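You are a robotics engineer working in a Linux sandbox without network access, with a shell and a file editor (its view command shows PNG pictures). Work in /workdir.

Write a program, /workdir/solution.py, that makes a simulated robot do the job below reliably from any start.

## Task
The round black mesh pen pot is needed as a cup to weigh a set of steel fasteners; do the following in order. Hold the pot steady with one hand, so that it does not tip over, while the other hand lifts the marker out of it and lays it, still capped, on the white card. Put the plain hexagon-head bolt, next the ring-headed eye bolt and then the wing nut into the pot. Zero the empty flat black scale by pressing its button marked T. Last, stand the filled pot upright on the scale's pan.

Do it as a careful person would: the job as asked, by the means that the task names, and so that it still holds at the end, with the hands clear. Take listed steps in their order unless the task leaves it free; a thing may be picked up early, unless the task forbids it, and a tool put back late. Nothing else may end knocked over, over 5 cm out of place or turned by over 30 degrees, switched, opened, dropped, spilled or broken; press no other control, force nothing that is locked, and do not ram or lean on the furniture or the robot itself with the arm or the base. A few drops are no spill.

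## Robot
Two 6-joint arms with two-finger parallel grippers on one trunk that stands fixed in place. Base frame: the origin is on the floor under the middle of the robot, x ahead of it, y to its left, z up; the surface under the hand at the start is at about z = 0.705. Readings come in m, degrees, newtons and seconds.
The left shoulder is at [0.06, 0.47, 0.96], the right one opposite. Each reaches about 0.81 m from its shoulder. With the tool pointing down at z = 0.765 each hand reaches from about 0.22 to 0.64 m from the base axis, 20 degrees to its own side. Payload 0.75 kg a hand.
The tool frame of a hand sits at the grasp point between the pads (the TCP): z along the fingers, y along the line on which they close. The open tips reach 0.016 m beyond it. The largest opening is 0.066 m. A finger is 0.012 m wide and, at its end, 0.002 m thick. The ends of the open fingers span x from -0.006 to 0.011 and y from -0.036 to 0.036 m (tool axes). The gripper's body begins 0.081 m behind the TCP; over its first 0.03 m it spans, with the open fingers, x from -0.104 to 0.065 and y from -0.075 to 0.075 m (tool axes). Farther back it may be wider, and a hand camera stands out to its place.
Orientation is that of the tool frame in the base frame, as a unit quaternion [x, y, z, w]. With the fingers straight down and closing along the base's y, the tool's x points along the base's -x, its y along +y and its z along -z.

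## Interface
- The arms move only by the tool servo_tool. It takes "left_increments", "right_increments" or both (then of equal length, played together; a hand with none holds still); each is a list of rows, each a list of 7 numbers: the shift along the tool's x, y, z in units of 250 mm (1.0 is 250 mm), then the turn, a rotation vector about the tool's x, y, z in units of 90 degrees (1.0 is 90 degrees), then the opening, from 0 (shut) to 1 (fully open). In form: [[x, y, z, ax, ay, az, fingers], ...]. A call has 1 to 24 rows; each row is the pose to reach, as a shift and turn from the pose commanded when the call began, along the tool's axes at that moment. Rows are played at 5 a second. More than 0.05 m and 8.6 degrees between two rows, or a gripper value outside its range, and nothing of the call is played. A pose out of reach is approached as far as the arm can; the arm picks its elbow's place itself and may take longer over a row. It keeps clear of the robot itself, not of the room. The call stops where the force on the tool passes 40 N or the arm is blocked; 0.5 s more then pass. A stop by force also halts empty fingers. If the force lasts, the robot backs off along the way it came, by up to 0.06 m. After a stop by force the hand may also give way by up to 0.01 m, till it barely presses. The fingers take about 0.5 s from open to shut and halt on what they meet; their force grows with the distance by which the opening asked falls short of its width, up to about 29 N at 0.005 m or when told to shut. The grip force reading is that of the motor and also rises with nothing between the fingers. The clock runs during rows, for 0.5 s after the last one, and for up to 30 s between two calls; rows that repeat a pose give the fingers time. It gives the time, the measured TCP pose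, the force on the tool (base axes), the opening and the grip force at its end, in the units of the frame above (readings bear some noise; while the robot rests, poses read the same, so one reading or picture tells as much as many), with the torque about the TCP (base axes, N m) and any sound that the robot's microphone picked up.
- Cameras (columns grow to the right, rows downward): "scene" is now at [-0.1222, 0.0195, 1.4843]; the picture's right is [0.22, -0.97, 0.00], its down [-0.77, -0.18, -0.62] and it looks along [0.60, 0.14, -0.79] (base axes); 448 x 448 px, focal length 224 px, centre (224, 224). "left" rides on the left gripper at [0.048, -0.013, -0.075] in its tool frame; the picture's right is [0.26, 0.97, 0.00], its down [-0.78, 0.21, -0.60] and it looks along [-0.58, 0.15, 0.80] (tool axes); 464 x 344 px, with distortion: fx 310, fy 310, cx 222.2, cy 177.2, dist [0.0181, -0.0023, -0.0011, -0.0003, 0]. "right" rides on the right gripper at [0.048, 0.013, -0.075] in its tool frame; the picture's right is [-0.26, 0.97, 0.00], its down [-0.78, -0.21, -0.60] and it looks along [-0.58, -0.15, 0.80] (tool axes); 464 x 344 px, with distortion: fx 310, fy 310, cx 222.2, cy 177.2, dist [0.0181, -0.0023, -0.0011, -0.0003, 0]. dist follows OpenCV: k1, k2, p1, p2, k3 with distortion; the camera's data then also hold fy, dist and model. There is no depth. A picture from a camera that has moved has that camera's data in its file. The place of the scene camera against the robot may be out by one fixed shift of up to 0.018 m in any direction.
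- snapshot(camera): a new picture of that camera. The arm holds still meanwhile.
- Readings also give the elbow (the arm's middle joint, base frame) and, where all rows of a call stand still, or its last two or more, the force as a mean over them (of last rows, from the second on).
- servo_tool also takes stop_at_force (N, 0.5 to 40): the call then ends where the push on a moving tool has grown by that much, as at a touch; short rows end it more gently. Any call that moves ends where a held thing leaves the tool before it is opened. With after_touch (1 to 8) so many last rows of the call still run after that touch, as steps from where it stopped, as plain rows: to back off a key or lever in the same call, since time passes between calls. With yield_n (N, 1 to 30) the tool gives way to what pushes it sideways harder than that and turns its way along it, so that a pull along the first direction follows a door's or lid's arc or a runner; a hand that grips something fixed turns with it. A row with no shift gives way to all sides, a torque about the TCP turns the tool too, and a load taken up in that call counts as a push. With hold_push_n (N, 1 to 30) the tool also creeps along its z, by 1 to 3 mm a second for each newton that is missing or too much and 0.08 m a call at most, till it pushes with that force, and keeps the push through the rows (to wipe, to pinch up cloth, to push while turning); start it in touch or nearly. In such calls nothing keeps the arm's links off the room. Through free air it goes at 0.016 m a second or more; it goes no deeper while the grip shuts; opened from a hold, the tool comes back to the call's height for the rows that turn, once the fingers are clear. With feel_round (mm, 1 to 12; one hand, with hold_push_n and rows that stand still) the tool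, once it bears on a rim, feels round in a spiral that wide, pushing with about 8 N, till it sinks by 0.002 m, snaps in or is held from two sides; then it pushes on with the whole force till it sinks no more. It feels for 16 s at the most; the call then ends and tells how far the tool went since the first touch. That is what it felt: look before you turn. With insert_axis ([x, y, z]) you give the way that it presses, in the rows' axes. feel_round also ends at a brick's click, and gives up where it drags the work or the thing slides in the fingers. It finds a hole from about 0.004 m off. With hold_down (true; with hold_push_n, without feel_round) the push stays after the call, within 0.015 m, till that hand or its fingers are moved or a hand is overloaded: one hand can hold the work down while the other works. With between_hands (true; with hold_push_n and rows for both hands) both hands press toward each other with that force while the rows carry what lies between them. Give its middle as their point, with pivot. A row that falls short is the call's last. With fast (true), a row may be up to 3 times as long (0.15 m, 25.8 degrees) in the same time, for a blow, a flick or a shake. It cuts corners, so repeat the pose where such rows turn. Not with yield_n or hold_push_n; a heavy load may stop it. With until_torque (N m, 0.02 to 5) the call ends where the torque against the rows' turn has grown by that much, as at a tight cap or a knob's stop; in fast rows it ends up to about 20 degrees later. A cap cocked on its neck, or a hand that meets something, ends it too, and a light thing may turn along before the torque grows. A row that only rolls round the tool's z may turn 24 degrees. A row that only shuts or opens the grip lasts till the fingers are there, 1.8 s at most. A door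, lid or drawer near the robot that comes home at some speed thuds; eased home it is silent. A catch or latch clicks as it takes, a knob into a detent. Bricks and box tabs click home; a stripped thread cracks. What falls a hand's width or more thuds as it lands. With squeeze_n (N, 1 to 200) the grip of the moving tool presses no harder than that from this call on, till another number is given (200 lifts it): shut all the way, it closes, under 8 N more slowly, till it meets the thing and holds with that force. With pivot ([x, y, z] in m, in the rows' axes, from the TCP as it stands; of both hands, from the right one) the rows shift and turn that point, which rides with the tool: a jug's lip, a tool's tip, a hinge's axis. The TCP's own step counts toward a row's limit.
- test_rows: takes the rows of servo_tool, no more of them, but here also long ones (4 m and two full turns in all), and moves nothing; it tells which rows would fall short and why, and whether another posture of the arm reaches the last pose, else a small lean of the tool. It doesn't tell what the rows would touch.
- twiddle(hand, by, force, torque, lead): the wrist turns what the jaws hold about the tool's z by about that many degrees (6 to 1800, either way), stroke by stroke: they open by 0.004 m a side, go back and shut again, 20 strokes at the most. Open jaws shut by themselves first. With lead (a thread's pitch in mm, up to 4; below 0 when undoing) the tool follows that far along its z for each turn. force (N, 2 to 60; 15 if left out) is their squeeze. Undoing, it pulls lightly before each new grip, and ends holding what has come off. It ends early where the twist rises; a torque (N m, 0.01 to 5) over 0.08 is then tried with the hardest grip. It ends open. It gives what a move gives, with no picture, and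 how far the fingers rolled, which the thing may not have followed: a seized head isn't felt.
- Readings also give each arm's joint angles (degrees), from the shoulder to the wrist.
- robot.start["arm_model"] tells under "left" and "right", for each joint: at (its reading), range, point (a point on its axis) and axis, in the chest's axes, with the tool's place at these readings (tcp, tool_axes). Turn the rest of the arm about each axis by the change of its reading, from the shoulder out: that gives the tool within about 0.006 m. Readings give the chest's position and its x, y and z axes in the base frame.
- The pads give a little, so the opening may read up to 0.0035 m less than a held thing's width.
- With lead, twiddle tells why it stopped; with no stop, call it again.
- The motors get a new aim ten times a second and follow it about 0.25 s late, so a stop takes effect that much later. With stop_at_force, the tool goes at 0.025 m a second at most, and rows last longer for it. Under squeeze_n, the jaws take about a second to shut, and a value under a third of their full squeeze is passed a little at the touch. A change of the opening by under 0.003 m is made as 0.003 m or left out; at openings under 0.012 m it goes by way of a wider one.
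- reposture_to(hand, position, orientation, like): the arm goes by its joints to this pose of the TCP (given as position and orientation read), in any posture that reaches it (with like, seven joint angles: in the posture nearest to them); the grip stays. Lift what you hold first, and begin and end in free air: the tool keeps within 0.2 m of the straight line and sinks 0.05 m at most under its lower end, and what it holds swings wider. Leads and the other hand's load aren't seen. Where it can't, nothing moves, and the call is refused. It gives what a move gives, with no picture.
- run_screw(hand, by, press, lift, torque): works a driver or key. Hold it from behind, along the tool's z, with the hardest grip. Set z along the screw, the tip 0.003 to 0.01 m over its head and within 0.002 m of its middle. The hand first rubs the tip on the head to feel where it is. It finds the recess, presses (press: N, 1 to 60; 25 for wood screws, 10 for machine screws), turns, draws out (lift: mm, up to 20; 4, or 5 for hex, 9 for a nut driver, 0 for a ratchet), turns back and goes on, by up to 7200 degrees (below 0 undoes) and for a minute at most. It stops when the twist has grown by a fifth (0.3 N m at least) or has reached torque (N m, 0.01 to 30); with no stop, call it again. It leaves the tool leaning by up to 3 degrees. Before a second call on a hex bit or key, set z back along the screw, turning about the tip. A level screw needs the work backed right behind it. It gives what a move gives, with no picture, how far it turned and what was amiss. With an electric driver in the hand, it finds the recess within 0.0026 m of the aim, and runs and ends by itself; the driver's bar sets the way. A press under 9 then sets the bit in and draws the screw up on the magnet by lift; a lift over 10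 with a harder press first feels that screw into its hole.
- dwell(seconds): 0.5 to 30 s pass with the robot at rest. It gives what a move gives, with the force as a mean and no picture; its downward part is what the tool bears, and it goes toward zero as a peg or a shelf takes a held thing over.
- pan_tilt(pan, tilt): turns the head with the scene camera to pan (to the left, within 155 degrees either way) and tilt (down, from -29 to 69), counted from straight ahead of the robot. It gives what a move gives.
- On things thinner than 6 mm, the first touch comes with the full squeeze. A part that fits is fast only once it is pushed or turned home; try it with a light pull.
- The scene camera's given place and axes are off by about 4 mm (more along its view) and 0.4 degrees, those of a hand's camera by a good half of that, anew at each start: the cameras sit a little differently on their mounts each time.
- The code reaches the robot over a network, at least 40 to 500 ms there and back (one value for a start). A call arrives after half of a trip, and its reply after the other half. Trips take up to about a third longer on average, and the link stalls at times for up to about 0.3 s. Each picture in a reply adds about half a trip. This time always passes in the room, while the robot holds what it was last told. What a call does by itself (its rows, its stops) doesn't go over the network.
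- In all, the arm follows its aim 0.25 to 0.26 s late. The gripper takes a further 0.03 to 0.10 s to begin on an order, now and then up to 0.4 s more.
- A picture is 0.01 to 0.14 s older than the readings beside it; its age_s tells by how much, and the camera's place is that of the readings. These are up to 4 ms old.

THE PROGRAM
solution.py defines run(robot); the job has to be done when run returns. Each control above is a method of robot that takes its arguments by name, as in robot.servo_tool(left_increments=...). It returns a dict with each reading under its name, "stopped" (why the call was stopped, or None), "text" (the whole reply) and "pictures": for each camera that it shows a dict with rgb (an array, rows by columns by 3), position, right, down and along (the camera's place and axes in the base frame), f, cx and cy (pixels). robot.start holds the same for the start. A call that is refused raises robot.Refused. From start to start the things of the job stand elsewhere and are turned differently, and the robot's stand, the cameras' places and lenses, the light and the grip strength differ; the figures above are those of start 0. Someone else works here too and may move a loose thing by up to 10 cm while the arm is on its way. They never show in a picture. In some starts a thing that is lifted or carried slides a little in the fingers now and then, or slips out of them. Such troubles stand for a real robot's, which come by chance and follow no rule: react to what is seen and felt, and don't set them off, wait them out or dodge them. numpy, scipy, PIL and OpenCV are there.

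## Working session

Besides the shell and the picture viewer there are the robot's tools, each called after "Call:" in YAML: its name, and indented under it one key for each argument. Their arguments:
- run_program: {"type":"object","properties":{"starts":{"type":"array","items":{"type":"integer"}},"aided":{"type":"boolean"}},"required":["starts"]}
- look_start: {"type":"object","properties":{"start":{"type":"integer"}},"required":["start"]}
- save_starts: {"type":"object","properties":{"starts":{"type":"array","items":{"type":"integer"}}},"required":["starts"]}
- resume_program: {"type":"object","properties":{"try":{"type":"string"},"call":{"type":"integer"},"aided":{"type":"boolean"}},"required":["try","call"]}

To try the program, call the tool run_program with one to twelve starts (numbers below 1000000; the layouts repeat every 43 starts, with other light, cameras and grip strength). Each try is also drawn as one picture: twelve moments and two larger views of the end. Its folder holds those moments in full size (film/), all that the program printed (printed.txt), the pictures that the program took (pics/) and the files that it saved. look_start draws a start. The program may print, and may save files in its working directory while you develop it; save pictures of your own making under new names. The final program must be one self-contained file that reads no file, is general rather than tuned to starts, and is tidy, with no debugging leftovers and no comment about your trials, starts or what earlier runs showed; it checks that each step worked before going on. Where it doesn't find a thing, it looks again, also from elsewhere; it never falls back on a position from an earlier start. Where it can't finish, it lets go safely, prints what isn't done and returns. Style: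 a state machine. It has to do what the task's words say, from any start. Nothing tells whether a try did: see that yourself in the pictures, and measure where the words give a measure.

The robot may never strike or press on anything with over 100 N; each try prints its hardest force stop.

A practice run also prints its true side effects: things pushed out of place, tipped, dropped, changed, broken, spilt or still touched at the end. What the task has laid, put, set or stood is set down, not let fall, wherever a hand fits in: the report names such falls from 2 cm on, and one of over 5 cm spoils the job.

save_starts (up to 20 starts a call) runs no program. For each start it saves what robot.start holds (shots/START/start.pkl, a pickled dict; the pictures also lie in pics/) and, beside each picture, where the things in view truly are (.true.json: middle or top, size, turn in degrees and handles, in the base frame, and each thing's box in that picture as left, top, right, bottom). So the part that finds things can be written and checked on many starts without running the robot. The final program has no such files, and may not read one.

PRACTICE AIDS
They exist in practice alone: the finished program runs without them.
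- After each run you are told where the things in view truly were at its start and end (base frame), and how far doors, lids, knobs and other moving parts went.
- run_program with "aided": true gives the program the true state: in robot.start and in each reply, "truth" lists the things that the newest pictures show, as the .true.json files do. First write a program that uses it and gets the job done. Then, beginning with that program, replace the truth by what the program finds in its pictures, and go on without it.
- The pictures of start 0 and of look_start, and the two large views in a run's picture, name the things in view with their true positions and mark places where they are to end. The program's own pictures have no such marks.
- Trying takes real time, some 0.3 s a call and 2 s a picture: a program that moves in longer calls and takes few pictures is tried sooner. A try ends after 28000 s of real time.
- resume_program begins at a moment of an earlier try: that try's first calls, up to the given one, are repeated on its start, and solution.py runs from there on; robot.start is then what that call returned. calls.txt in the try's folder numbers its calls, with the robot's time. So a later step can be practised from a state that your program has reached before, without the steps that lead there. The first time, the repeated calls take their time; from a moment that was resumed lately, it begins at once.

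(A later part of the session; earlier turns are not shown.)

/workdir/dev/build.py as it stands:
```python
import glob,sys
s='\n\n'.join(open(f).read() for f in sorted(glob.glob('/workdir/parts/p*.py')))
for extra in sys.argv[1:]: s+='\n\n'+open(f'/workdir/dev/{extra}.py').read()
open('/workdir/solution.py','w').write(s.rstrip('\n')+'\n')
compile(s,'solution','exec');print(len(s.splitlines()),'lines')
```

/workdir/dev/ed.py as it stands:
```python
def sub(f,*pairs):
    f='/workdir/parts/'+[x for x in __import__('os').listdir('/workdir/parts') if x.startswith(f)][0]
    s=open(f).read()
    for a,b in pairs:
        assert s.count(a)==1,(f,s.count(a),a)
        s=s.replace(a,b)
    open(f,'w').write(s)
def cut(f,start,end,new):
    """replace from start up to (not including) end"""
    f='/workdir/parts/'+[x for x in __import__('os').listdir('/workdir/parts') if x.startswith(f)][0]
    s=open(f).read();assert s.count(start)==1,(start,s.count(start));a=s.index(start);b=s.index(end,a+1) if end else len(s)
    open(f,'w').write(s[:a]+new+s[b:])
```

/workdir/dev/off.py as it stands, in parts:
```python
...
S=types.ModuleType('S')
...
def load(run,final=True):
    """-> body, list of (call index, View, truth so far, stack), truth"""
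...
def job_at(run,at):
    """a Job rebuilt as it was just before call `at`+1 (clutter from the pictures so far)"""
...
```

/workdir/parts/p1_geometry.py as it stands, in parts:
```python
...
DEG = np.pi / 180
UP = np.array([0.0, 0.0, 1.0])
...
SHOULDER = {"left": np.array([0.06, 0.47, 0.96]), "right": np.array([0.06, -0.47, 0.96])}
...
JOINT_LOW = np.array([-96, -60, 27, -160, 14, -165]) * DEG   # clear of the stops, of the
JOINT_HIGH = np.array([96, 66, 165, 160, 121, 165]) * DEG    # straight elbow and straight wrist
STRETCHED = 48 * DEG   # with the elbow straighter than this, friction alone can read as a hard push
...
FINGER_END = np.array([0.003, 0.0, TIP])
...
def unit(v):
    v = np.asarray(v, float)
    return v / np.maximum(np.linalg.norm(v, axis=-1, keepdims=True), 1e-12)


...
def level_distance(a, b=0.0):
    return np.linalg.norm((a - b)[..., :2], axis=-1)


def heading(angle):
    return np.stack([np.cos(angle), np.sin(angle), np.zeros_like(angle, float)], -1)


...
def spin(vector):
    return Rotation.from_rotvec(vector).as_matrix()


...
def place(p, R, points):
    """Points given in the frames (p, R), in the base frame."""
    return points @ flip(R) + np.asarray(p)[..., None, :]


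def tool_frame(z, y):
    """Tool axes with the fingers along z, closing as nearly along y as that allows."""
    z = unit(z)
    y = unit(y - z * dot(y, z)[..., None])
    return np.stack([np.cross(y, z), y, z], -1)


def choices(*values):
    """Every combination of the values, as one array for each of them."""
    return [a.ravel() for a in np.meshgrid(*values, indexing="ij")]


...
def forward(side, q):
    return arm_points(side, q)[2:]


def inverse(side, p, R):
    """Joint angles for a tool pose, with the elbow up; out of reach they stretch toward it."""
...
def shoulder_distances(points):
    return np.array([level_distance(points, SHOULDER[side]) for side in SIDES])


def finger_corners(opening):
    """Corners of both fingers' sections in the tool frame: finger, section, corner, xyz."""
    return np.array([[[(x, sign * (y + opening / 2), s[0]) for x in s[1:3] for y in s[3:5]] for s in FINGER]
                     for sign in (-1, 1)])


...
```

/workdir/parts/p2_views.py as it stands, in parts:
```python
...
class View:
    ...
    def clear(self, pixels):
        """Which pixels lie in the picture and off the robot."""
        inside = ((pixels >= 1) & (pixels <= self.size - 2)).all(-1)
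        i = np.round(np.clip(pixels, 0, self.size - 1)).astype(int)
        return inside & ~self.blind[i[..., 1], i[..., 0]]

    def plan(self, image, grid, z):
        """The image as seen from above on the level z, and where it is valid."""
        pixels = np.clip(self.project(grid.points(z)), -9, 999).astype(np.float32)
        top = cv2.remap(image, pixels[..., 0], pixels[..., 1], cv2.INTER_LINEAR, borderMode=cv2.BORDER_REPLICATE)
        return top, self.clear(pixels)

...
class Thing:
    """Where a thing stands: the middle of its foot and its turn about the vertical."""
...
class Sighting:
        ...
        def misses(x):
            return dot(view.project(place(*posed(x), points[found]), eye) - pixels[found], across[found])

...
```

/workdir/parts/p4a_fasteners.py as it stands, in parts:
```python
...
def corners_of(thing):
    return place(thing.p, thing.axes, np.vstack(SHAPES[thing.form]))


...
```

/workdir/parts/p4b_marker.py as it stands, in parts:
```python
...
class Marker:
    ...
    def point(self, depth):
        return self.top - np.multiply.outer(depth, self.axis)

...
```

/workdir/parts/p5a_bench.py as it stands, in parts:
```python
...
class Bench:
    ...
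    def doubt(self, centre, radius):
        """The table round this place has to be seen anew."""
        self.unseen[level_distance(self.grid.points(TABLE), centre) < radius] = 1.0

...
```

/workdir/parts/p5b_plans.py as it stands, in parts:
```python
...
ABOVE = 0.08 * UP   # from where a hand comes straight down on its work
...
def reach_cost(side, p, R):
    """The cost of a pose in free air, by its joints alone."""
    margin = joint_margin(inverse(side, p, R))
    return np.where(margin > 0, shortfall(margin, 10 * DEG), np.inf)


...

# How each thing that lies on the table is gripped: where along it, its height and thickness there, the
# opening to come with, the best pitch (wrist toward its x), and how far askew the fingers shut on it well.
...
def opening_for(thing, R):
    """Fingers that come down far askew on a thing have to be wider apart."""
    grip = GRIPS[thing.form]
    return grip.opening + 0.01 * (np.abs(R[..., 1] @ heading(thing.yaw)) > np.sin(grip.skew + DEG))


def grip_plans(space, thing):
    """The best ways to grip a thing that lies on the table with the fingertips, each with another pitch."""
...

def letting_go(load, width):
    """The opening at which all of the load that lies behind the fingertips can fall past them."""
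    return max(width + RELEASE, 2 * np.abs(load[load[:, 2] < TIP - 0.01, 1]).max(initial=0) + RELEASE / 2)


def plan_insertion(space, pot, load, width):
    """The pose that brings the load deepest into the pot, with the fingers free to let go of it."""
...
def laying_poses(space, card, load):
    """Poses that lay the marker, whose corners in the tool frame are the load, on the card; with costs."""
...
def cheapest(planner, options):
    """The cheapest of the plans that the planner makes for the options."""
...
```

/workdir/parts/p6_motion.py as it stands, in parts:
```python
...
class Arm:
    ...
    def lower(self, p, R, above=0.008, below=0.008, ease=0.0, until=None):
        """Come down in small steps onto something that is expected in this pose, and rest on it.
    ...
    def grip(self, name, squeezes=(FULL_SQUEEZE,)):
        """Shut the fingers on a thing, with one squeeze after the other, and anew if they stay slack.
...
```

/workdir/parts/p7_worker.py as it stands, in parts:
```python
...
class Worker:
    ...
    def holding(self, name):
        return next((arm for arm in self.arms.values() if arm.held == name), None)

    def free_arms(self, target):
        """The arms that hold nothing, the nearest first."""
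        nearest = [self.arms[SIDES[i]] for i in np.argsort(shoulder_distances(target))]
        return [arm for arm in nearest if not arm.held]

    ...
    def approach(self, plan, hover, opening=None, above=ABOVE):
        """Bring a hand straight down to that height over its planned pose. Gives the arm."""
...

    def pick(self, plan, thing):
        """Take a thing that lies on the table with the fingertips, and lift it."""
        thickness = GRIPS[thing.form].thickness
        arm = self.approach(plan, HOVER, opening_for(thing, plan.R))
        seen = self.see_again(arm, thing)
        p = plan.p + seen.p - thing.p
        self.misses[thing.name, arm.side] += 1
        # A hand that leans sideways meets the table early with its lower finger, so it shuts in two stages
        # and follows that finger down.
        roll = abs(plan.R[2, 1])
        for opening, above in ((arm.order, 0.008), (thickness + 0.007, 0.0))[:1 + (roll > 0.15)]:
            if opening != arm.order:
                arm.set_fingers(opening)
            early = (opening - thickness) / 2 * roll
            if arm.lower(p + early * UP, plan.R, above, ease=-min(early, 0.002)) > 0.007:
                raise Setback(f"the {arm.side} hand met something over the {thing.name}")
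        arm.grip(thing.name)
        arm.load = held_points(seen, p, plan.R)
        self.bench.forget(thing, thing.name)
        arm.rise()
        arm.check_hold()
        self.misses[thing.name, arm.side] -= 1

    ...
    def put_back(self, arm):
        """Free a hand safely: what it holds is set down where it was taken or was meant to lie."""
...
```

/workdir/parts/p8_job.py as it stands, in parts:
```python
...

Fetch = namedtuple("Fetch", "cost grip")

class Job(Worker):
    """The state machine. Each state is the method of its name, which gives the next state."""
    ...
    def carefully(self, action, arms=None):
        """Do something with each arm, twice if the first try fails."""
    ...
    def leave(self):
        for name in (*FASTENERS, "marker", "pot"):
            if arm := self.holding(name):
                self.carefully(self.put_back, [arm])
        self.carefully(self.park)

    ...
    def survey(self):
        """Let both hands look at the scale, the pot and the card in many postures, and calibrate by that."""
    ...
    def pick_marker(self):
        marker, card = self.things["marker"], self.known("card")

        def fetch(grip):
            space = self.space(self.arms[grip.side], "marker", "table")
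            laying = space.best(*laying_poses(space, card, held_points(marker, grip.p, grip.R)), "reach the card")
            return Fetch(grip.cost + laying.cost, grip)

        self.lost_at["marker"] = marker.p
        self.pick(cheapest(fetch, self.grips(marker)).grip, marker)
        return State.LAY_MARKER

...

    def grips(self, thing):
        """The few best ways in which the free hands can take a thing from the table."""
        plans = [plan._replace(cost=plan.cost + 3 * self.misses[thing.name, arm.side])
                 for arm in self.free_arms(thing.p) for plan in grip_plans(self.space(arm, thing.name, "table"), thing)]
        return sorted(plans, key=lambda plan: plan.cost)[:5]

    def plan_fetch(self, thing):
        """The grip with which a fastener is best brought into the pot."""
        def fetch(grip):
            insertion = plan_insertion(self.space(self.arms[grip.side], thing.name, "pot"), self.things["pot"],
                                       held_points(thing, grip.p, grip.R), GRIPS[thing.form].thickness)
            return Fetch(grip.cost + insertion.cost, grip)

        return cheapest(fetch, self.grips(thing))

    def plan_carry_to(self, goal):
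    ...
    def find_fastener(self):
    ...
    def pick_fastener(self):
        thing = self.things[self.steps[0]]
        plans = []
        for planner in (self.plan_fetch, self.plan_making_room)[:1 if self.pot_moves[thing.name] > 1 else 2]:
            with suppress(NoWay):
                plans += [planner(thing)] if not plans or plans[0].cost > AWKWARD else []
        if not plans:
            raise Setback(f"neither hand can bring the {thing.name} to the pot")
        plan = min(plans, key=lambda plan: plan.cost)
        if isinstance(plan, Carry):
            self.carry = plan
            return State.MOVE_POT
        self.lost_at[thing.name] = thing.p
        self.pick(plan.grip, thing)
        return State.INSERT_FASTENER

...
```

```bash
cd /workdir/dev; cat > t51.py <<'E'
"""wing nut grips: geometry of the fingertips against the (estimated) hub when they shut"""
from off import *
D=S.DEG
rows=[]
for d in sum([sorted(glob.glob('/workdir/runs/%s_*'%b)) for b in sys.argv[1:]],[]):
    try:L=pickle.load(open(d+'/log.pkl','rb'))
    except Exception:continue
    prev=False;T={}
    for i,(n,k,r,x) in enumerate(L):
        now=bool(x and 'grip' in x['stack'] and 'pick' in x['stack'])
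        if now and not prev and x['step'][0]=='wing nut' and 'wing nut' in x['things']:
            s='left' if 'left_increments' in k else 'right';name='wing nut'
            def pose(r):
                q=S.inverse(s,np.array(r[s+'_position']),S.Rotation.from_quat(r[s+'_orientation']).as_matrix())+x['errors'][s][0][:6];return (*S.forward(s,q),q)
            p,yaw,_=x['things'][name];r0=L[i-1][2];tp,R,q=pose(r0);tp1,R1,q1=pose(r)
            if name in T:p=np.r_[T[name]['centre'][:2],.705];yaw=np.radians(T[name]['yaw'])
            rad=S.unit((p-S.SHOULDER[s])*(1,1,0));al=S.unit(np.cross(R[:,1],S.UP));al*=np.sign(al@R[:,2]) or 1
            sk=(np.degrees(np.arctan2(np.cross(S.heading(yaw),al)[2],al@S.heading(yaw)))+90)%180-90
            ends=S.place(tp,R,S.finger_corners(r0[s+'_width'])[:,0].reshape(-1,3)).reshape(2,4,3)-p
            e=tp+R@S.FINGER_END-p
            j=i
            while j+1<len(L) and 'pick' in L[j+1][3]['stack']:j+=1
            ws=[round(1e3*L[m][2][s+'_width'],1) for m in range(i,j+1)]
            dd=S.level_distance(p,S.SHOULDER[s])
            rows.append((dd,'%s %3d %s d %.3f pitch %2.0f roll %2.0f skew %3.0f | end along %5.1f side %5.1f low %s  q2 %.1f/%.1f moved %s w %s %s'%(d[-12:],i,s[0],dd,np.degrees(np.arcsin(R[:,2]@al)),np.degrees(np.arcsin(abs(R[2,1]))),sk,1e3*e@al,1e3*e@S.unit(R[:,1]*(1,1,0))*np.sign(R[2,1]),np.round(1e3*np.sort(ends[...,2].min(1)),1),r0[s+'_joint angles'][1],np.degrees(q[1]),np.round(1e3*np.array([(tp1-tp)@al,(tp1-tp)[2]]),1),ws,'MISS' if min(ws)<1 else '')))
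        for t in r.get('truth',[]):T[t['name']]=t
        prev=now
print(len(rows))
for _,t in sorted(rows):
    if _>.63 or 'MISS' in t:print(t)
E
python3 t51.py 019 020 021 022 023 024 025 026 027 028; cat far.py
```

```text
56
024_start312 204 l d 0.587 pitch 11 roll  6 skew -15 | end along   2.9 side   1.7 low [6.2 9.7]  q2 56.6/56.9 moved [0.6 0.9] w [0.0, 30.0] MISS
022_start219 171 l d 0.632 pitch 11 roll 18 skew -12 | end along   8.2 side  -3.3 low [-1.3  5.6]  q2 61.3/61.3 moved [-0.1  1.2] w [12.0, 11.7] 
023_start262 168 l d 0.632 pitch 11 roll 18 skew -15 | end along   5.3 side  -4.1 low [-0.4  6.3]  q2 61.1/61.0 moved [0.3 2. ] w [11.8, 11.8, 11.8] 
025_start323 180 l d 0.634 pitch 22 roll 18 skew -30 | end along  -1.0 side   0.4 low [0.  6.7]  q2 58.0/58.1 moved [-0.4  1.2] w [11.8, 11.5] 
028_start334 202 l d 0.635 pitch 22 roll 12 skew  15 | end along  -0.7 side  -0.4 low [1.4 6.1]  q2 59.7/59.4 moved [0.6 0.5] w [12.0, 11.6, 11.6] 
024_start307 159 l d 0.643 pitch 33 roll  0 skew -30 | end along   3.2 side   0.7 low [1.8 1.8]  q2 60.3/60.2 moved [-0.5 -0.2] w [13.3, 13.3] 
025_start317 180 r d 0.643 pitch 33 roll 12 skew  -0 | end along   2.9 side   3.2 low [2.2 6.9]  q2 64.9/64.2 moved [ 0.2 -0.2] w [11.9, 11.6] 
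024_start310 190 r d 0.645 pitch 33 roll  6 skew -15 | end along   1.6 side   0.4 low [1.2 4.7]  q2 60.2/60.3 moved [ 0.2 -0.4] w [11.7, 11.7] 
023_start231 165 r d 0.647 pitch 22 roll 18 skew  15 | end along  -8.0 side  -0.5 low [1.9 8.7]  q2 64.7/64.2 moved [0.7 3.6] w [2.0, 2.0, 2.0] 
028_start328 190 l d 0.648 pitch 33 roll  0 skew  -0 | end along   0.2 side  -0.4 low [-1.  -0.9]  q2 59.0/59.2 moved [-0.1 -0.1] w [11.9, 11.9] 
019_start126 244 l d 0.651 pitch 33 roll  6 skew  13 | end along   3.9 side  -0.0 low [-0.   3.5]  q2 61.5/61.4 moved [1.  0.4] w [11.6, 11.6, 26.5] 
025_start324 161 r d 0.652 pitch 33 roll  6 skew   0 | end along   2.3 side  -0.6 low [0.6 3.9]  q2 63.4/63.3 moved [ 0.2 -0.2] w [11.6, 11.6] 
025_start313 220 r d 0.656 pitch 33 roll  6 skew  30 | end along   8.6 side  -3.8 low [2.5 5.8]  q2 62.6/62.2 moved [0.1 0. ] w [12.0, 11.4] 
019_start129 419 l d 0.656 pitch 33 roll  0 skew  27 | end along  -5.9 side  -5.5 low [0.7 0.8]  q2 59.6/60.0 moved [-0.9  0.1] w [6.5, 6.5] 
028_start325 151 r d 0.662 pitch 33 roll 18 skew -45 | end along   5.5 side   5.2 low [ 3.1 10. ]  q2 62.0/61.5 moved [0.3 0.5] w [13.7, 11.5] 
024_start306 161 r d 0.664 pitch 33 roll 18 skew  46 | end along   1.8 side   2.0 low [0.7 7.4]  q2 62.0/62.1 moved [0.5 2.3] w [1.9, 1.9] 
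022_start220 179 r d 0.667 pitch 33 roll 12 skew  29 | end along   2.3 side  -2.8 low [1.2 5.9]  q2 63.4/63.3 moved [0.6 0.2] w [11.7, 11.7] 
023_start263 256 r d 0.668 pitch 22 roll 24 skew  27 | end along   1.1 side  -5.5 low [-0.  9.]  q2 62.8/62.9 moved [ 0.3 -0.5] w [11.6, 11.6, 11.6] 
028_start335 232 l d 0.670 pitch 33 roll  6 skew  15 | end along   2.4 side   2.1 low [-2.8  0.7]  q2 65.6/66.3 moved [ 1.  -0.7] w [11.7, 11.7] 
019_start134 201 r d 0.671 pitch 22 roll 24 skew -32 | end along  -4.8 side  -2.1 low [0.6 9.5]  q2 63.1/63.1 moved [0.6 3.4] w [0.0, 19.0] MISS
024_start311 170 l d 0.679 pitch 33 roll 18 skew  30 | end along   0.3 side   2.6 low [-0.9  5.9]  q2 65.3/65.2 moved [0.4 0.6] w [2.0, 2.0] 
019_start134 218 r d 0.683 pitch 33 roll 18 skew -15 | end along  -3.9 side   4.8 low [0.7 7.5]  q2 64.2/64.2 moved [0.7 0.9] w [11.6, 11.6, 26.5] 
024_start303 158 r d 0.687 pitch 33 roll 18 skew -30 | end along   4.6 side   0.8 low [2.1 8.7]  q2 65.9/66.0 moved [-0.6  0.5] w [12.4, 11.8] 
019_start131 354 r d 0.690 pitch 33 roll 18 skew -14 | end along   2.1 side  -2.5 low [ 3.6 10.5]  q2 65.7/65.5 moved [-0.3  0.4] w [11.6, 11.6, 26.4] 
028_start326 182 l d 0.690 pitch 44 roll 12 skew  45 | end along  -0.6 side  -2.6 low [0.3 4.8]  q2 64.8/64.8 moved [-0.1 -1.6] w [1.8, 1.8] 
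019_start131 379 r d 0.690 pitch 33 roll 18 skew -30 | end along   2.6 side  -3.0 low [ 3.5 10.1]  q2 66.0/65.8 moved [0.8 0.4] w [13.9, 13.7] 
024_start309 175 l d 0.691 pitch 33 roll 36 skew  30 | end along  -7.9 side  -1.3 low [ 1.1 13.8]  q2 64.7/64.6 moved [ 0.7 -0.5] w [1.9, 1.9] 
023_start217 182 r d 0.691 pitch 44 roll  0 skew -46 | end along   9.5 side  -3.0 low [3.5 3.5]  q2 66.2/66.3 moved [ 0.2 -0.1] w [11.4, 11.4] 
022_start217 195 r d 0.691 pitch 32 roll 18 skew -23 | end along  -1.4 side  -1.3 low [2.5 9.1]  q2 65.6/65.8 moved [1.1 1. ] w [11.4, 11.4, 11.4] 
028_start330 165 l d 0.693 pitch 33 roll 24 skew  30 | end along   0.8 side   3.2 low [ 1. 10.]  q2 65.9/66.3 moved [1.6 0.7] w [0.0, 18.9] MISS
# dev hook: lay a bolt far out, pick it again, many times
import random
def _describe(arm,thing,R):
    al=unit(np.cross(R[:,1],UP));al*=np.sign(al@heading(thing.yaw));sk=np.degrees(np.arctan2(np.cross(heading(thing.yaw),al)[2],al@heading(thing.yaw)))
    rad=unit((thing.p-SHOULDER[arm.side])*(1,1,0))
    return 'd%.3f a%.0f p%.0f r%.0f s%.0f'%(level_distance(thing.p,SHOULDER[arm.side]),np.degrees(np.arccos(rad@heading(thing.yaw))),np.degrees(np.arcsin(-R[:,2]@al)),np.degrees(np.arcsin(abs(R[2,1]))),sk)
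def _lay(self,arm,name,d,alpha):
    load=arm.load;mid=load.mean(0);axis=np.linalg.svd(load-mid,full_matrices=False)[2][0]
    space=self.space(arm,'table');S0=SHOULDER[arm.side];sg=-np.sign(S0[1])
    bear,half,roll,dd=choices(sg*np.arange(10,60,3)*DEG,(0,np.pi),np.arange(-60,61,6)*DEG,(d,d-.01,d-.02,d-.04,d-.07))
    along=heading(bear+alpha+half);c=np.c_[S0[:2]+dd[:,None]*heading(bear)[:,:2],np.full(len(bear),TABLE+.012)]
    R=spin(roll[:,None]*along)@tool_frame(along,UP)@tool_frame(axis,-UP).T;p=c-R@mid
    base=(roll/(40*DEG))**2+300*(d-dd)+reach_cost(arm.side,p+ABOVE,R)+20*shortfall(gap(c[:,None]+.01*UP,[self.bench.clutter]+self.bench.obstacles()),.14)+50*shortfall(shoulder_distances(c).min(0)/dd,1.0)**.5
    pl=space.best(p,R,space.cost(p,R,.02,base),'lay');self.approach(pl,.02);arm.slide(pl.p,pl.R,speed=.008,tries=1);self.lost_at[name]=arm.fingertips;arm.release(.016);arm.rise()
    self.bench.doubt(self.lost_at[name],.1)
def _far(self):
    self.survey();rng=random.Random(int(1e6*self.body.cameras['left'].errors[0]))
    for name in ('eye bolt','bolt'):
        self.steps=[name]
        for k in range(8):
            txt=''
            try:
                self.alarms.clear();self.misses.clear();self.find_fastener();thing=self.things[name];plan=self.grips(thing)[0];arm=self.arms[plan.side];txt=_describe(arm,thing,plan.R)
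                self.lost_at[name]=thing.p;self.pick(plan,thing)
                if k:print(name[0],txt,'ok w%.1f'%(1e3*arm.width))
                txt='lay';_lay(self,arm,name,rng.uniform(.645,.68) if k<7 else .45,rng.uniform(65,115)*DEG)
            except (Setback,IndexError) as e:
                print(name[0],txt,'FAIL',str(e)[:80]);self.carefully(self.recover)
                if self.holding(name):self.carefully(self.put_back,[self.holding(name)])
                if isinstance(e,IndexError):break
    self.leave()
Job.run=_far
```

```bash
cd /workdir/dev; cat > t52.py <<'E'
from off import *
best=[];oor=[]
for d in sorted(glob.glob('/workdir/runs/0*_*')):
    try:L=pickle.load(open(d+'/log.pkl','rb'))
    except Exception:continue
    for i,e in enumerate(L):
        r=e[2]
        if not isinstance(r,dict):continue
        for s in S.SIDES:
            if s+'_joint angles' in r: best.append((r[s+'_joint angles'][1],d[-12:],i,s))
        if 'out of reach' in r.get('text',''):oor.append((d[-12:],i,[l for l in r['text'].splitlines() if 'reach' in l],r['left_joint angles'],r['right_joint angles']))
print(sorted(best)[-8:]);print(len(oor))
for o in oor[:12]:print(o)
E
python3 t52.py; cat ed.py; cat off.py | head -40; grep -n "GRIPS\|opening_for\|held_points\|\.form" ../parts/*.py | grep -v "^../parts/p5b"
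```

```text
[(66.5, '/027_start23', 338, 'right'), (66.5, 's/026_start9', 177, 'left'), (66.6, '/027_start23', 336, 'right'), (66.7, 's/026_start9', 180, 'left'), (66.8, '/027_start23', 339, 'right'), (66.8, 's/026_start9', 178, 'left'), (66.9, '/027_start23', 340, 'right'), (66.9, 's/026_start9', 179, 'left')]
3
('/013_start18', 61, ["left hand out of reach, approached as far as the arm can: row 1 (row 1: the arm would meet the robot's body; short by 0.003 m and 0.0 degrees)"], [67.5, 54.6, 0.0, 102.3, -144.4, 77.9, 150.3], [33.7, 54.8, 0.0, 61.2, 45.5, 58.6, 84.6])
('/013_start18', 72, ["left hand out of reach, approached as far as the arm can: row 1 (row 1: the arm would meet the robot's body; short by 0.007 m and 3.0 degrees)"], [68.3, 54.1, 0.0, 100.3, -141.7, 76.4, 146.2], [33.6, 54.7, 0.0, 61.4, 45.6, 58.4, 84.6])
('/014_start25', 9, ["left hand out of reach, approached as far as the arm can: row 14 (row 14: the arm would meet the robot's body; short by 0.003 m and 1.0 degrees)"], [109.2, -2.7, 0.0, 133.0, -66.2, 52.7, -126.1], [7.0, -28.4, 0.0, 119.4, -0.1, 80.3, 7.3])
def sub(f,*pairs):
    f='/workdir/parts/'+[x for x in __import__('os').listdir('/workdir/parts') if x.startswith(f)][0]
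    s=open(f).read()
    for a,b in pairs:
        assert s.count(a)==1,(f,s.count(a),a)
        s=s.replace(a,b)
    open(f,'w').write(s)
def cut(f,start,end,new):
    """replace from start up to (not including) end"""
    f='/workdir/parts/'+[x for x in __import__('os').listdir('/workdir/parts') if x.startswith(f)][0]
    s=open(f).read();assert s.count(start)==1,(start,s.count(start));a=s.index(start);b=s.index(end,a+1) if end else len(s)
    open(f,'w').write(s[:a]+new+s[b:])
"""offline helpers: load the parts as a module, rebuild Views from logs"""
import glob,pickle,types,sys,numpy as np,cv2,json
np.set_printoptions(precision=3,suppress=True,linewidth=200)
S=types.ModuleType('S')
import linecache
for f in sorted(glob.glob('/workdir/parts/p*.py')):exec(compile(open(f).read(),f,'exec'),S.__dict__)
class FakeRobot:
    def __init__(s,start):s.start=start
def start_views(n):
    d=pickle.load(open(f'/workdir/shots/{n}/start.pkl','rb'));b=S.Body(FakeRobot(d));T={}
    for c in['scene','left','right']:
        for t in json.load(open(f'/workdir/shots/{n}/pics/000_{c}.true.json'))['things']:T.setdefault(t['name'],t)
    return b,{c:S.View(b.cameras[c],d['pictures'][c],b.arms) for c in b.cameras},T
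NAMES={'scale':'parts scale','card':'test card','pot':'pen pot','bolt':'bolt','eye bolt':'eye bolt','wing nut':'wing nut'}
def tyaw(name,t):return np.radians(t['yaw']+(90 if name=='scale' else 0))
def load(run,final=True):
    """-> body, list of (call index, View, truth so far, stack), truth"""
    L=pickle.load(open(f'/workdir/runs/{run}/log.pkl','rb'));b=S.Body(FakeRobot(L[0][2]));T={};out=[]
    E=[l[3]['errors'] for l in L if l[3] and l[3]['errors']]
    for i,(n,k,r,x) in enumerate(L):
        for t in r.get('truth',[]):T[t['name']]=t
        b.readings.update(r)
        if n=='snapshot':
            e=E[-1] if final else x['errors']
            for c,v in b.cameras.items():v.errors,v.calibrated=e[c]
            v=S.View(b.cameras[k['camera']],r['pictures'][k['camera']],b.arms);v.i=i;v.T=dict(T);v.stack=x['stack'];v.armq={s:(a.q,a.width) for s,a in b.arms.items()};out.append(v)
    return b,out,T
def true_thing(name,T):t=T[NAMES[name]];return S.Thing(name,t['centre'],tyaw(name,t))
DATA=['008_start12']+['009_start%d'%n for n in(1,2,17,24,27,28,37,42)]
def job_at(run,at):
    """a Job rebuilt as it was just before call `at`+1 (clutter from the pictures so far)"""
    L=pickle.load(open(f'/workdir/runs/{run}/log.pkl','rb'));r=FakeRobot(L[0][2]);r.Refused=KeyError;j=S.Job(r);b=j.body;V=[]
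    for c,v in b.cameras.items():v.errors,v.calibrated=L[-1][3]['errors'][c]
    for i,(n,k,r,x) in enumerate(L[:at+1]):
        b.readings.update(r)
        if x:
            for s,a in b.arms.items():a.held,a.load=x['arms'][s]
        if n=='snapshot':V.append(S.View(b.cameras[k['camera']],r['pictures'][k['camera']],b.arms))
    x=L[min(at+1,len(L)-1)][3]
    j.things.update({n:S.Thing(n,t[0],t[1],t[2],t[0][2]) for n,t in x['things'].items()});j.bench.marker=x['marker'] and S.Marker(*x['marker'])
../parts/p2_views.py:170:        self.form, self.name = form, form.removeprefix("tipped ")
../parts/p4a_fasteners.py:35:    return place(thing.p, thing.axes, np.vstack(SHAPES[thing.form]))
../parts/p4a_fasteners.py:111:                found.append(max(matches, key=lambda thing: thing.score - 0.1 * (thing.form != thing.name)))
../parts/p4a_fasteners.py:117:        shape = silhouette(fastener.form, fastener.yaw, self.slant(fastener.p[:2]), self.grid.cell)
../parts/p4a_fasteners.py:122:        return self.match(fastener.form, [fastener.yaw], cv2.dilate(cells.astype(np.uint8), disc(10)) > 0, 0.5)
../parts/p5a_bench.py:59:        half = half or np.abs(np.vstack(SHAPES[thing.form])).max(0)
../parts/p7_worker.py:240:        thickness = GRIPS[thing.form].thickness
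../parts/p7_worker.py:241:        arm = self.approach(plan, HOVER, opening_for(thing, plan.R))
../parts/p7_worker.py:255:        arm.load = held_points(seen, p, plan.R)
../parts/p8_job.py:209:            laying = space.best(*laying_poses(space, card, held_points(marker, grip.p, grip.R)), "reach the card")
../parts/p8_job.py:260:                                       held_points(thing, grip.p, grip.R), GRIPS[thing.form].thickness)
```

```bash
cd /workdir/dev; cp -r ../parts /workdir/dev/parts_v028; cat > e15.py <<'E'
from ed import *
sub('p1',("JOINT_HIGH = np.array([96, 66,","JOINT_HIGH = np.array([96, 68,"))
cut('p5b',"# How each thing that lies on the table is gripped","def letting_go",'''# The grips on things that lie on the table. Lengths: where along the thing, its height and thickness there,
# and the opening to come with. Degrees: the best pitch (wrist toward its x; the grip serves all pitches on
# that side), and how far askew and how far rolled the fingers shut on it well. Last, what the grip costs.
Grip = namedtuple("Grip", "spot height thickness opening pitch skew roll cost")
GRIPS = {"bolt": [Grip(0.012, 0.006, 0.010, 0.028, 30, 30, 15, 0.0),
                  Grip(0.008, 0.006, 0.010, 0.028, -11, 30, 15, 0.7)],
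         "eye bolt": [Grip(0.020, 0.004, 0.008, 0.026, 33, 30, 13, 0.0),
                      Grip(0.008, 0.004, 0.008, 0.026, -11, 30, 13, 0.7)],
         "wing nut": [Grip(0.0, 0.005, 0.012, 0.030, 0, 45, 14, 0.0),
                      Grip(0.013, 0.011, 0.003, 0.026, 22, 30, 24, 1.5),
                      Grip(-0.013, 0.011, 0.003, 0.026, -22, 30, 24, 1.5)],
         "tipped wing nut": [Grip(0.0, 0.005, 0.010, 0.030, 0, 20, 15, 0.0)],
         "marker": [Grip(0.0, 0.009, 0.018, 0.038, 0, 15, 20, 0.0)]}
Grasp = namedtuple("Grasp", "cost side p R grip opening")   # a plan for one of those grips
HOVER = 0.035
MOST_SKEW = 45
RELEASE = 0.008   # by how much the fingers open in the pot


def plan_grasps(space, thing, grip):
    """The best ways to make a grip with the fingertips on the table, each with another pitch."""
    pitches = np.arange(-44, 45, 11)
    pitch, roll, skew, facing = choices(pitches[pitches * grip.pitch >= 0], np.arange(-36, 37, 6),
                                        np.union1d(np.linspace(-1, 1, 7) * grip.skew, (-MOST_SKEW, MOST_SKEW)), (-1, 1))
    along = heading(thing.yaw + skew * DEG)
    R = (spin(roll[:, None] * DEG * along)
         @ tool_frame(-np.cos(pitch * DEG)[:, None] * UP - np.sin(pitch * DEG)[:, None] * along,
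                      facing[:, None] * np.cross(UP, along)))
    ends = finger_corners(grip.thickness)[:, 0].reshape(-1, 3) - FINGER_END
    end_height = -place(np.zeros(3), R, ends)[..., 2].min(-1)
    p = (thing.point(grip.spot, 0, grip.height) + ((end_height - grip.height) / R[:, 2, 2])[:, None] * R[..., 2]
         - R @ FINGER_END)
    base = (grip.cost + np.abs(pitch - grip.pitch) / 60 + (pitch / 42) ** 6 + (skew / grip.skew) ** 2
            + (roll / grip.roll) ** 2 + (roll / grip.roll / 1.6) ** 6 + reach_cost(space.side, p + ABOVE, R))
    openings = grip.opening + 0.01 * (np.abs(skew) > grip.skew)   # far askew, the fingers have to be wider apart
    cost = np.min([space.cost(p, R, value, np.where(openings == value, base, np.inf)) for value in set(openings)], 0)
    best = [np.where(pitch == value, cost, np.inf).argmin() for value in np.unique(pitch[np.isfinite(cost)])]
    return [Grasp(cost[i], space.side, p[i], R[i], grip, openings[i]) for i in best]


def held_points(thing, grasp):
    """Where a thing's corners are in the tool frame, once the fingers have shut on it and lined it up."""
    p, R = grasp.p, grasp.R
    along = unit(np.cross(R[:, 1], UP))
    along *= np.sign(along @ heading(thing.yaw))
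    spot = (p + R @ FINGER_END - thing.p) @ heading(thing.yaw)
    lined_up = Thing(thing.form, thing.p + spot * (heading(thing.yaw) - along), np.arctan2(along[1], along[0]))
    aside = (lined_up.point(spot, 0, grasp.grip.height) - p) @ R[:, 1]
    return (corners_of(lined_up) - p) @ R - (0, aside, 0)


''')
sub('p7',('''    def pick(self, plan, thing):''','''    def pick(self, grasp, thing):'''),
('''        thickness = GRIPS[thing.form].thickness
        arm = self.approach(plan, HOVER, opening_for(thing, plan.R))
''','''        thickness = grasp.grip.thickness
        arm = self.approach(grasp, HOVER, grasp.opening)
'''),
('''        p = plan.p + seen.p - thing.p
''','''        p = grasp.p + seen.p - thing.p
'''),
("roll = abs(plan.R[2, 1])","roll = abs(grasp.R[2, 1])"),
("arm.lower(p + early * UP, plan.R, above,","arm.lower(p + early * UP, grasp.R, above,"),
("held_points(seen, p, plan.R)","held_points(thing, grasp)"))
sub('p8',('Fetch = namedtuple("Fetch", "cost grip")','Fetch = namedtuple("Fetch", "cost grasp")'),
('''        def fetch(grip):
            space = self.space(self.arms[grip.side], "marker", "table")
            laying = space.best(*laying_poses(space, card, held_points(marker, grip.p, grip.R)), "reach the card")
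            return Fetch(grip.cost + laying.cost, grip)
''','''        def fetch(grasp):
            space = self.space(self.arms[grasp.side], "marker", "table")
            laying = space.best(*laying_poses(space, card, held_points(marker, grasp)), "reach the card")
            return Fetch(grasp.cost + laying.cost, grasp)
'''),
("self.pick(cheapest(fetch, self.grips(marker)).grip, marker)","self.pick(cheapest(fetch, self.grasps(marker)).grasp, marker)"),
('''    def grips(self, thing):''','''    def grasps(self, thing):'''),
('''        plans = [plan._replace(cost=plan.cost + 3 * self.misses[thing.name, arm.side])
                 for arm in self.free_arms(thing.p) for plan in grip_plans(self.space(arm, thing.name, "table"), thing)]
        return sorted(plans, key=lambda plan: plan.cost)[:5]
''','''        grasps = [grasp._replace(cost=grasp.cost + 3 * self.misses[thing.name, arm.side])
                  for arm in self.free_arms(thing.p) for grip in GRIPS[thing.form]
                  for grasp in plan_grasps(self.space(arm, thing.name, "table"), thing, grip)]
        return sorted(grasps, key=lambda grasp: grasp.cost)[:5]
'''),
('''        """The grip with which a fastener is best brought into the pot."""
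        def fetch(grip):
            insertion = plan_insertion(self.space(self.arms[grip.side], thing.name, "pot"), self.things["pot"],
                                       held_points(thing, grip.p, grip.R), GRIPS[thing.form].thickness)
            return Fetch(grip.cost + insertion.cost, grip)

        return cheapest(fetch, self.grips(thing))
''','''        """The grasp with which a fastener is best brought into the pot."""
        def fetch(grasp):
            insertion = plan_insertion(self.space(self.arms[grasp.side], thing.name, "pot"), self.things["pot"],
                                       held_points(thing, grasp), grasp.grip.thickness)
            return Fetch(grasp.cost + insertion.cost, grasp)

        return cheapest(fetch, self.grasps(thing))
'''),
("self.pick(plan.grip, thing)","self.pick(plan.grasp, thing)"))
E
python3 e15.py; python3 - <<'E'
import sys;sys.argv=['x']
from off import *
for run,at in (('028_start330',152),('028_start330',169),('028_start326',168),('024_start309',160),('024_start303',147),('024_start311',158),('028_start335',222),('028_start325',138)):
    j=job_at(run,at)
    if isinstance(j,tuple):j=j[0]
    t=j.things.get('wing nut')
    if not t:print(run,'none');continue
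    print(run,at,t.p,S.shoulder_distances(t.p).min().round(3))
    for g in j.grasps(t)[:3]:
        al=S.unit(np.cross(g.R[:,1],S.UP));al*=np.sign(al@S.heading(t.yaw))
        print('   %.2f'%g.cost,g.side,g.grip.spot,'pitch %.0f roll %.0f skew %.0f'%(np.degrees(np.arcsin(-g.R[:,2]@al)),np.degrees(np.arcsin(abs(g.R[2,1]))),np.degrees(np.arcsin(np.cross(S.heading(t.yaw),al)[2]))),np.degrees(S.inverse(g.side,g.p,g.R)).round(0))
E
```

```text
028_start330 152 [0.677 0.155 0.705] 0.693
   4.92 left 0.013 pitch 33 roll 6 skew -10 [-30.  68.  47.  15.  33. -14.]
   7.63 left 0.0 pitch 44 roll 6 skew 15 [-33.  68.  53.  47.  26. -73.]
   7.71 left 0.013 pitch 44 roll 12 skew 20 [-33.  66.  58.  54.  23. -88.]
028_start330 none
028_start326 168 [0.69  0.188 0.705] 0.69
   12.53 left 0.013 pitch 33 roll 24 skew 10 [-30.  68.  51.  39.  32. -21.]
   13.77 left 0.0 pitch 33 roll 18 skew -0 [-26.  67.  51.  16.  27.   7.]
   14.35 left 0.0 pitch 44 roll 6 skew 45 [-30.  67.  54.  49.  27. -76.]
024_start309 none
024_start303 147 [ 0.671 -0.155  0.705] 0.687
   3.64 right 0.0 pitch -33 roll 12 skew -30 [ 26.  67.  50.  10.  29. -37.]
   4.19 right -0.013 pitch -33 roll 24 skew -10 [ 23.  65.  57.  29.  22. -79.]
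   4.50 right -0.013 pitch -22 roll 30 skew 0 [ 26.  65.  54.   8.  24. -68.]
024_start311 158 [0.666 0.163 0.705] 0.679
   3.66 left 0.0 pitch 33 roll 12 skew 45 [-25.  65.  54. -13.  27.  41.]
   4.42 left 0.013 pitch 22 roll 24 skew 20 [ -24.   66.   51.   -9.   31. -115.]
   4.54 left 0.013 pitch 33 roll 24 skew 20 [-21.  65.  56. -38.  26.  93.]
028_start335 222 [0.617 0.098 0.705] 0.67
   4.83 left 0.0 pitch 33 roll 6 skew 0 [-39.  67.  49.  28.  38. -40.]
   5.15 left 0.013 pitch 33 roll 12 skew -0 [-41.  67.  49.  35.  42. -44.]
   5.21 left 0.0 pitch 44 roll 0 skew 15 [-42.  66.  56.  54.  34. -81.]
028_start325 138 [ 0.657 -0.183  0.705] 0.662
   3.84 right 0.0 pitch -22 roll 12 skew -45 [ 24.  67.  46.   7.  43. -45.]
   3.91 right 0.0 pitch -33 roll 12 skew -45 [ 22.  63.  59.  28.  29. -66.]
   3.93 right -0.013 pitch -22 roll 24 skew -20 [ 21.  64.  55.  21.  32. -87.]
```

```bash
cd /workdir/dev; cat > wing.py <<'E'
# dev hook: pick the wing nut and put it back, many times, by each kind of grip
def _describe(arm,thing,g):
    R=g.R;al=unit(np.cross(R[:,1],UP));al*=np.sign(al@heading(thing.yaw));sk=np.degrees(np.arctan2(np.cross(heading(thing.yaw),al)[2],al@heading(thing.yaw)))
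    rad=unit((thing.p-SHOULDER[arm.side])*(1,1,0))
    return '%s%s c%.0f d%.3f a%.0f p%.0f r%.0f s%.0f q%.0f'%(thing.form[0],'W' if g.grip.spot else 'H',g.cost,level_distance(thing.p,SHOULDER[arm.side]),np.degrees(np.arccos(abs(rad@heading(thing.yaw)))),np.degrees(np.arcsin(-R[:,2]@al)),np.degrees(np.arcsin(abs(R[2,1]))),sk,np.degrees(inverse(g.side,g.p,g.R)[1]))
def _wing(self):
    self.survey();name='wing nut';self.steps=[name];all_=GRIPS[name]
    for k in range(6):
        txt=''
        try:
            self.alarms.clear();self.misses.clear();self.find_fastener();thing=self.things[name]
            GRIPS[name]=all_[1:] if k%3!=2 else all_
            gs=self.grasps(thing);GRIPS[name]=all_;gs=gs or self.grasps(thing);plan=gs[min(k%3==1 and 1,len(gs)-1)];arm=self.arms[plan.side];txt=_describe(arm,thing,plan)
            self.lost_at[name]=thing.p;self.pick(plan,thing)
            print(txt,'ok w%.1f'%(1e3*arm.width));txt='lay';self.put_back(arm);self.bench.doubt(thing.p,.1)
        except (Setback,IndexError) as e:
            print(txt,'FAIL',str(e)[:80]);self.carefully(self.recover)
            if self.holding(name):self.carefully(self.put_back,[self.holding(name)])
            if isinstance(e,IndexError):break
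    self.leave()
Job.run=_wing
E
cd ..; python3 dev/build.py wing harness
```

```text
2440 lines
```

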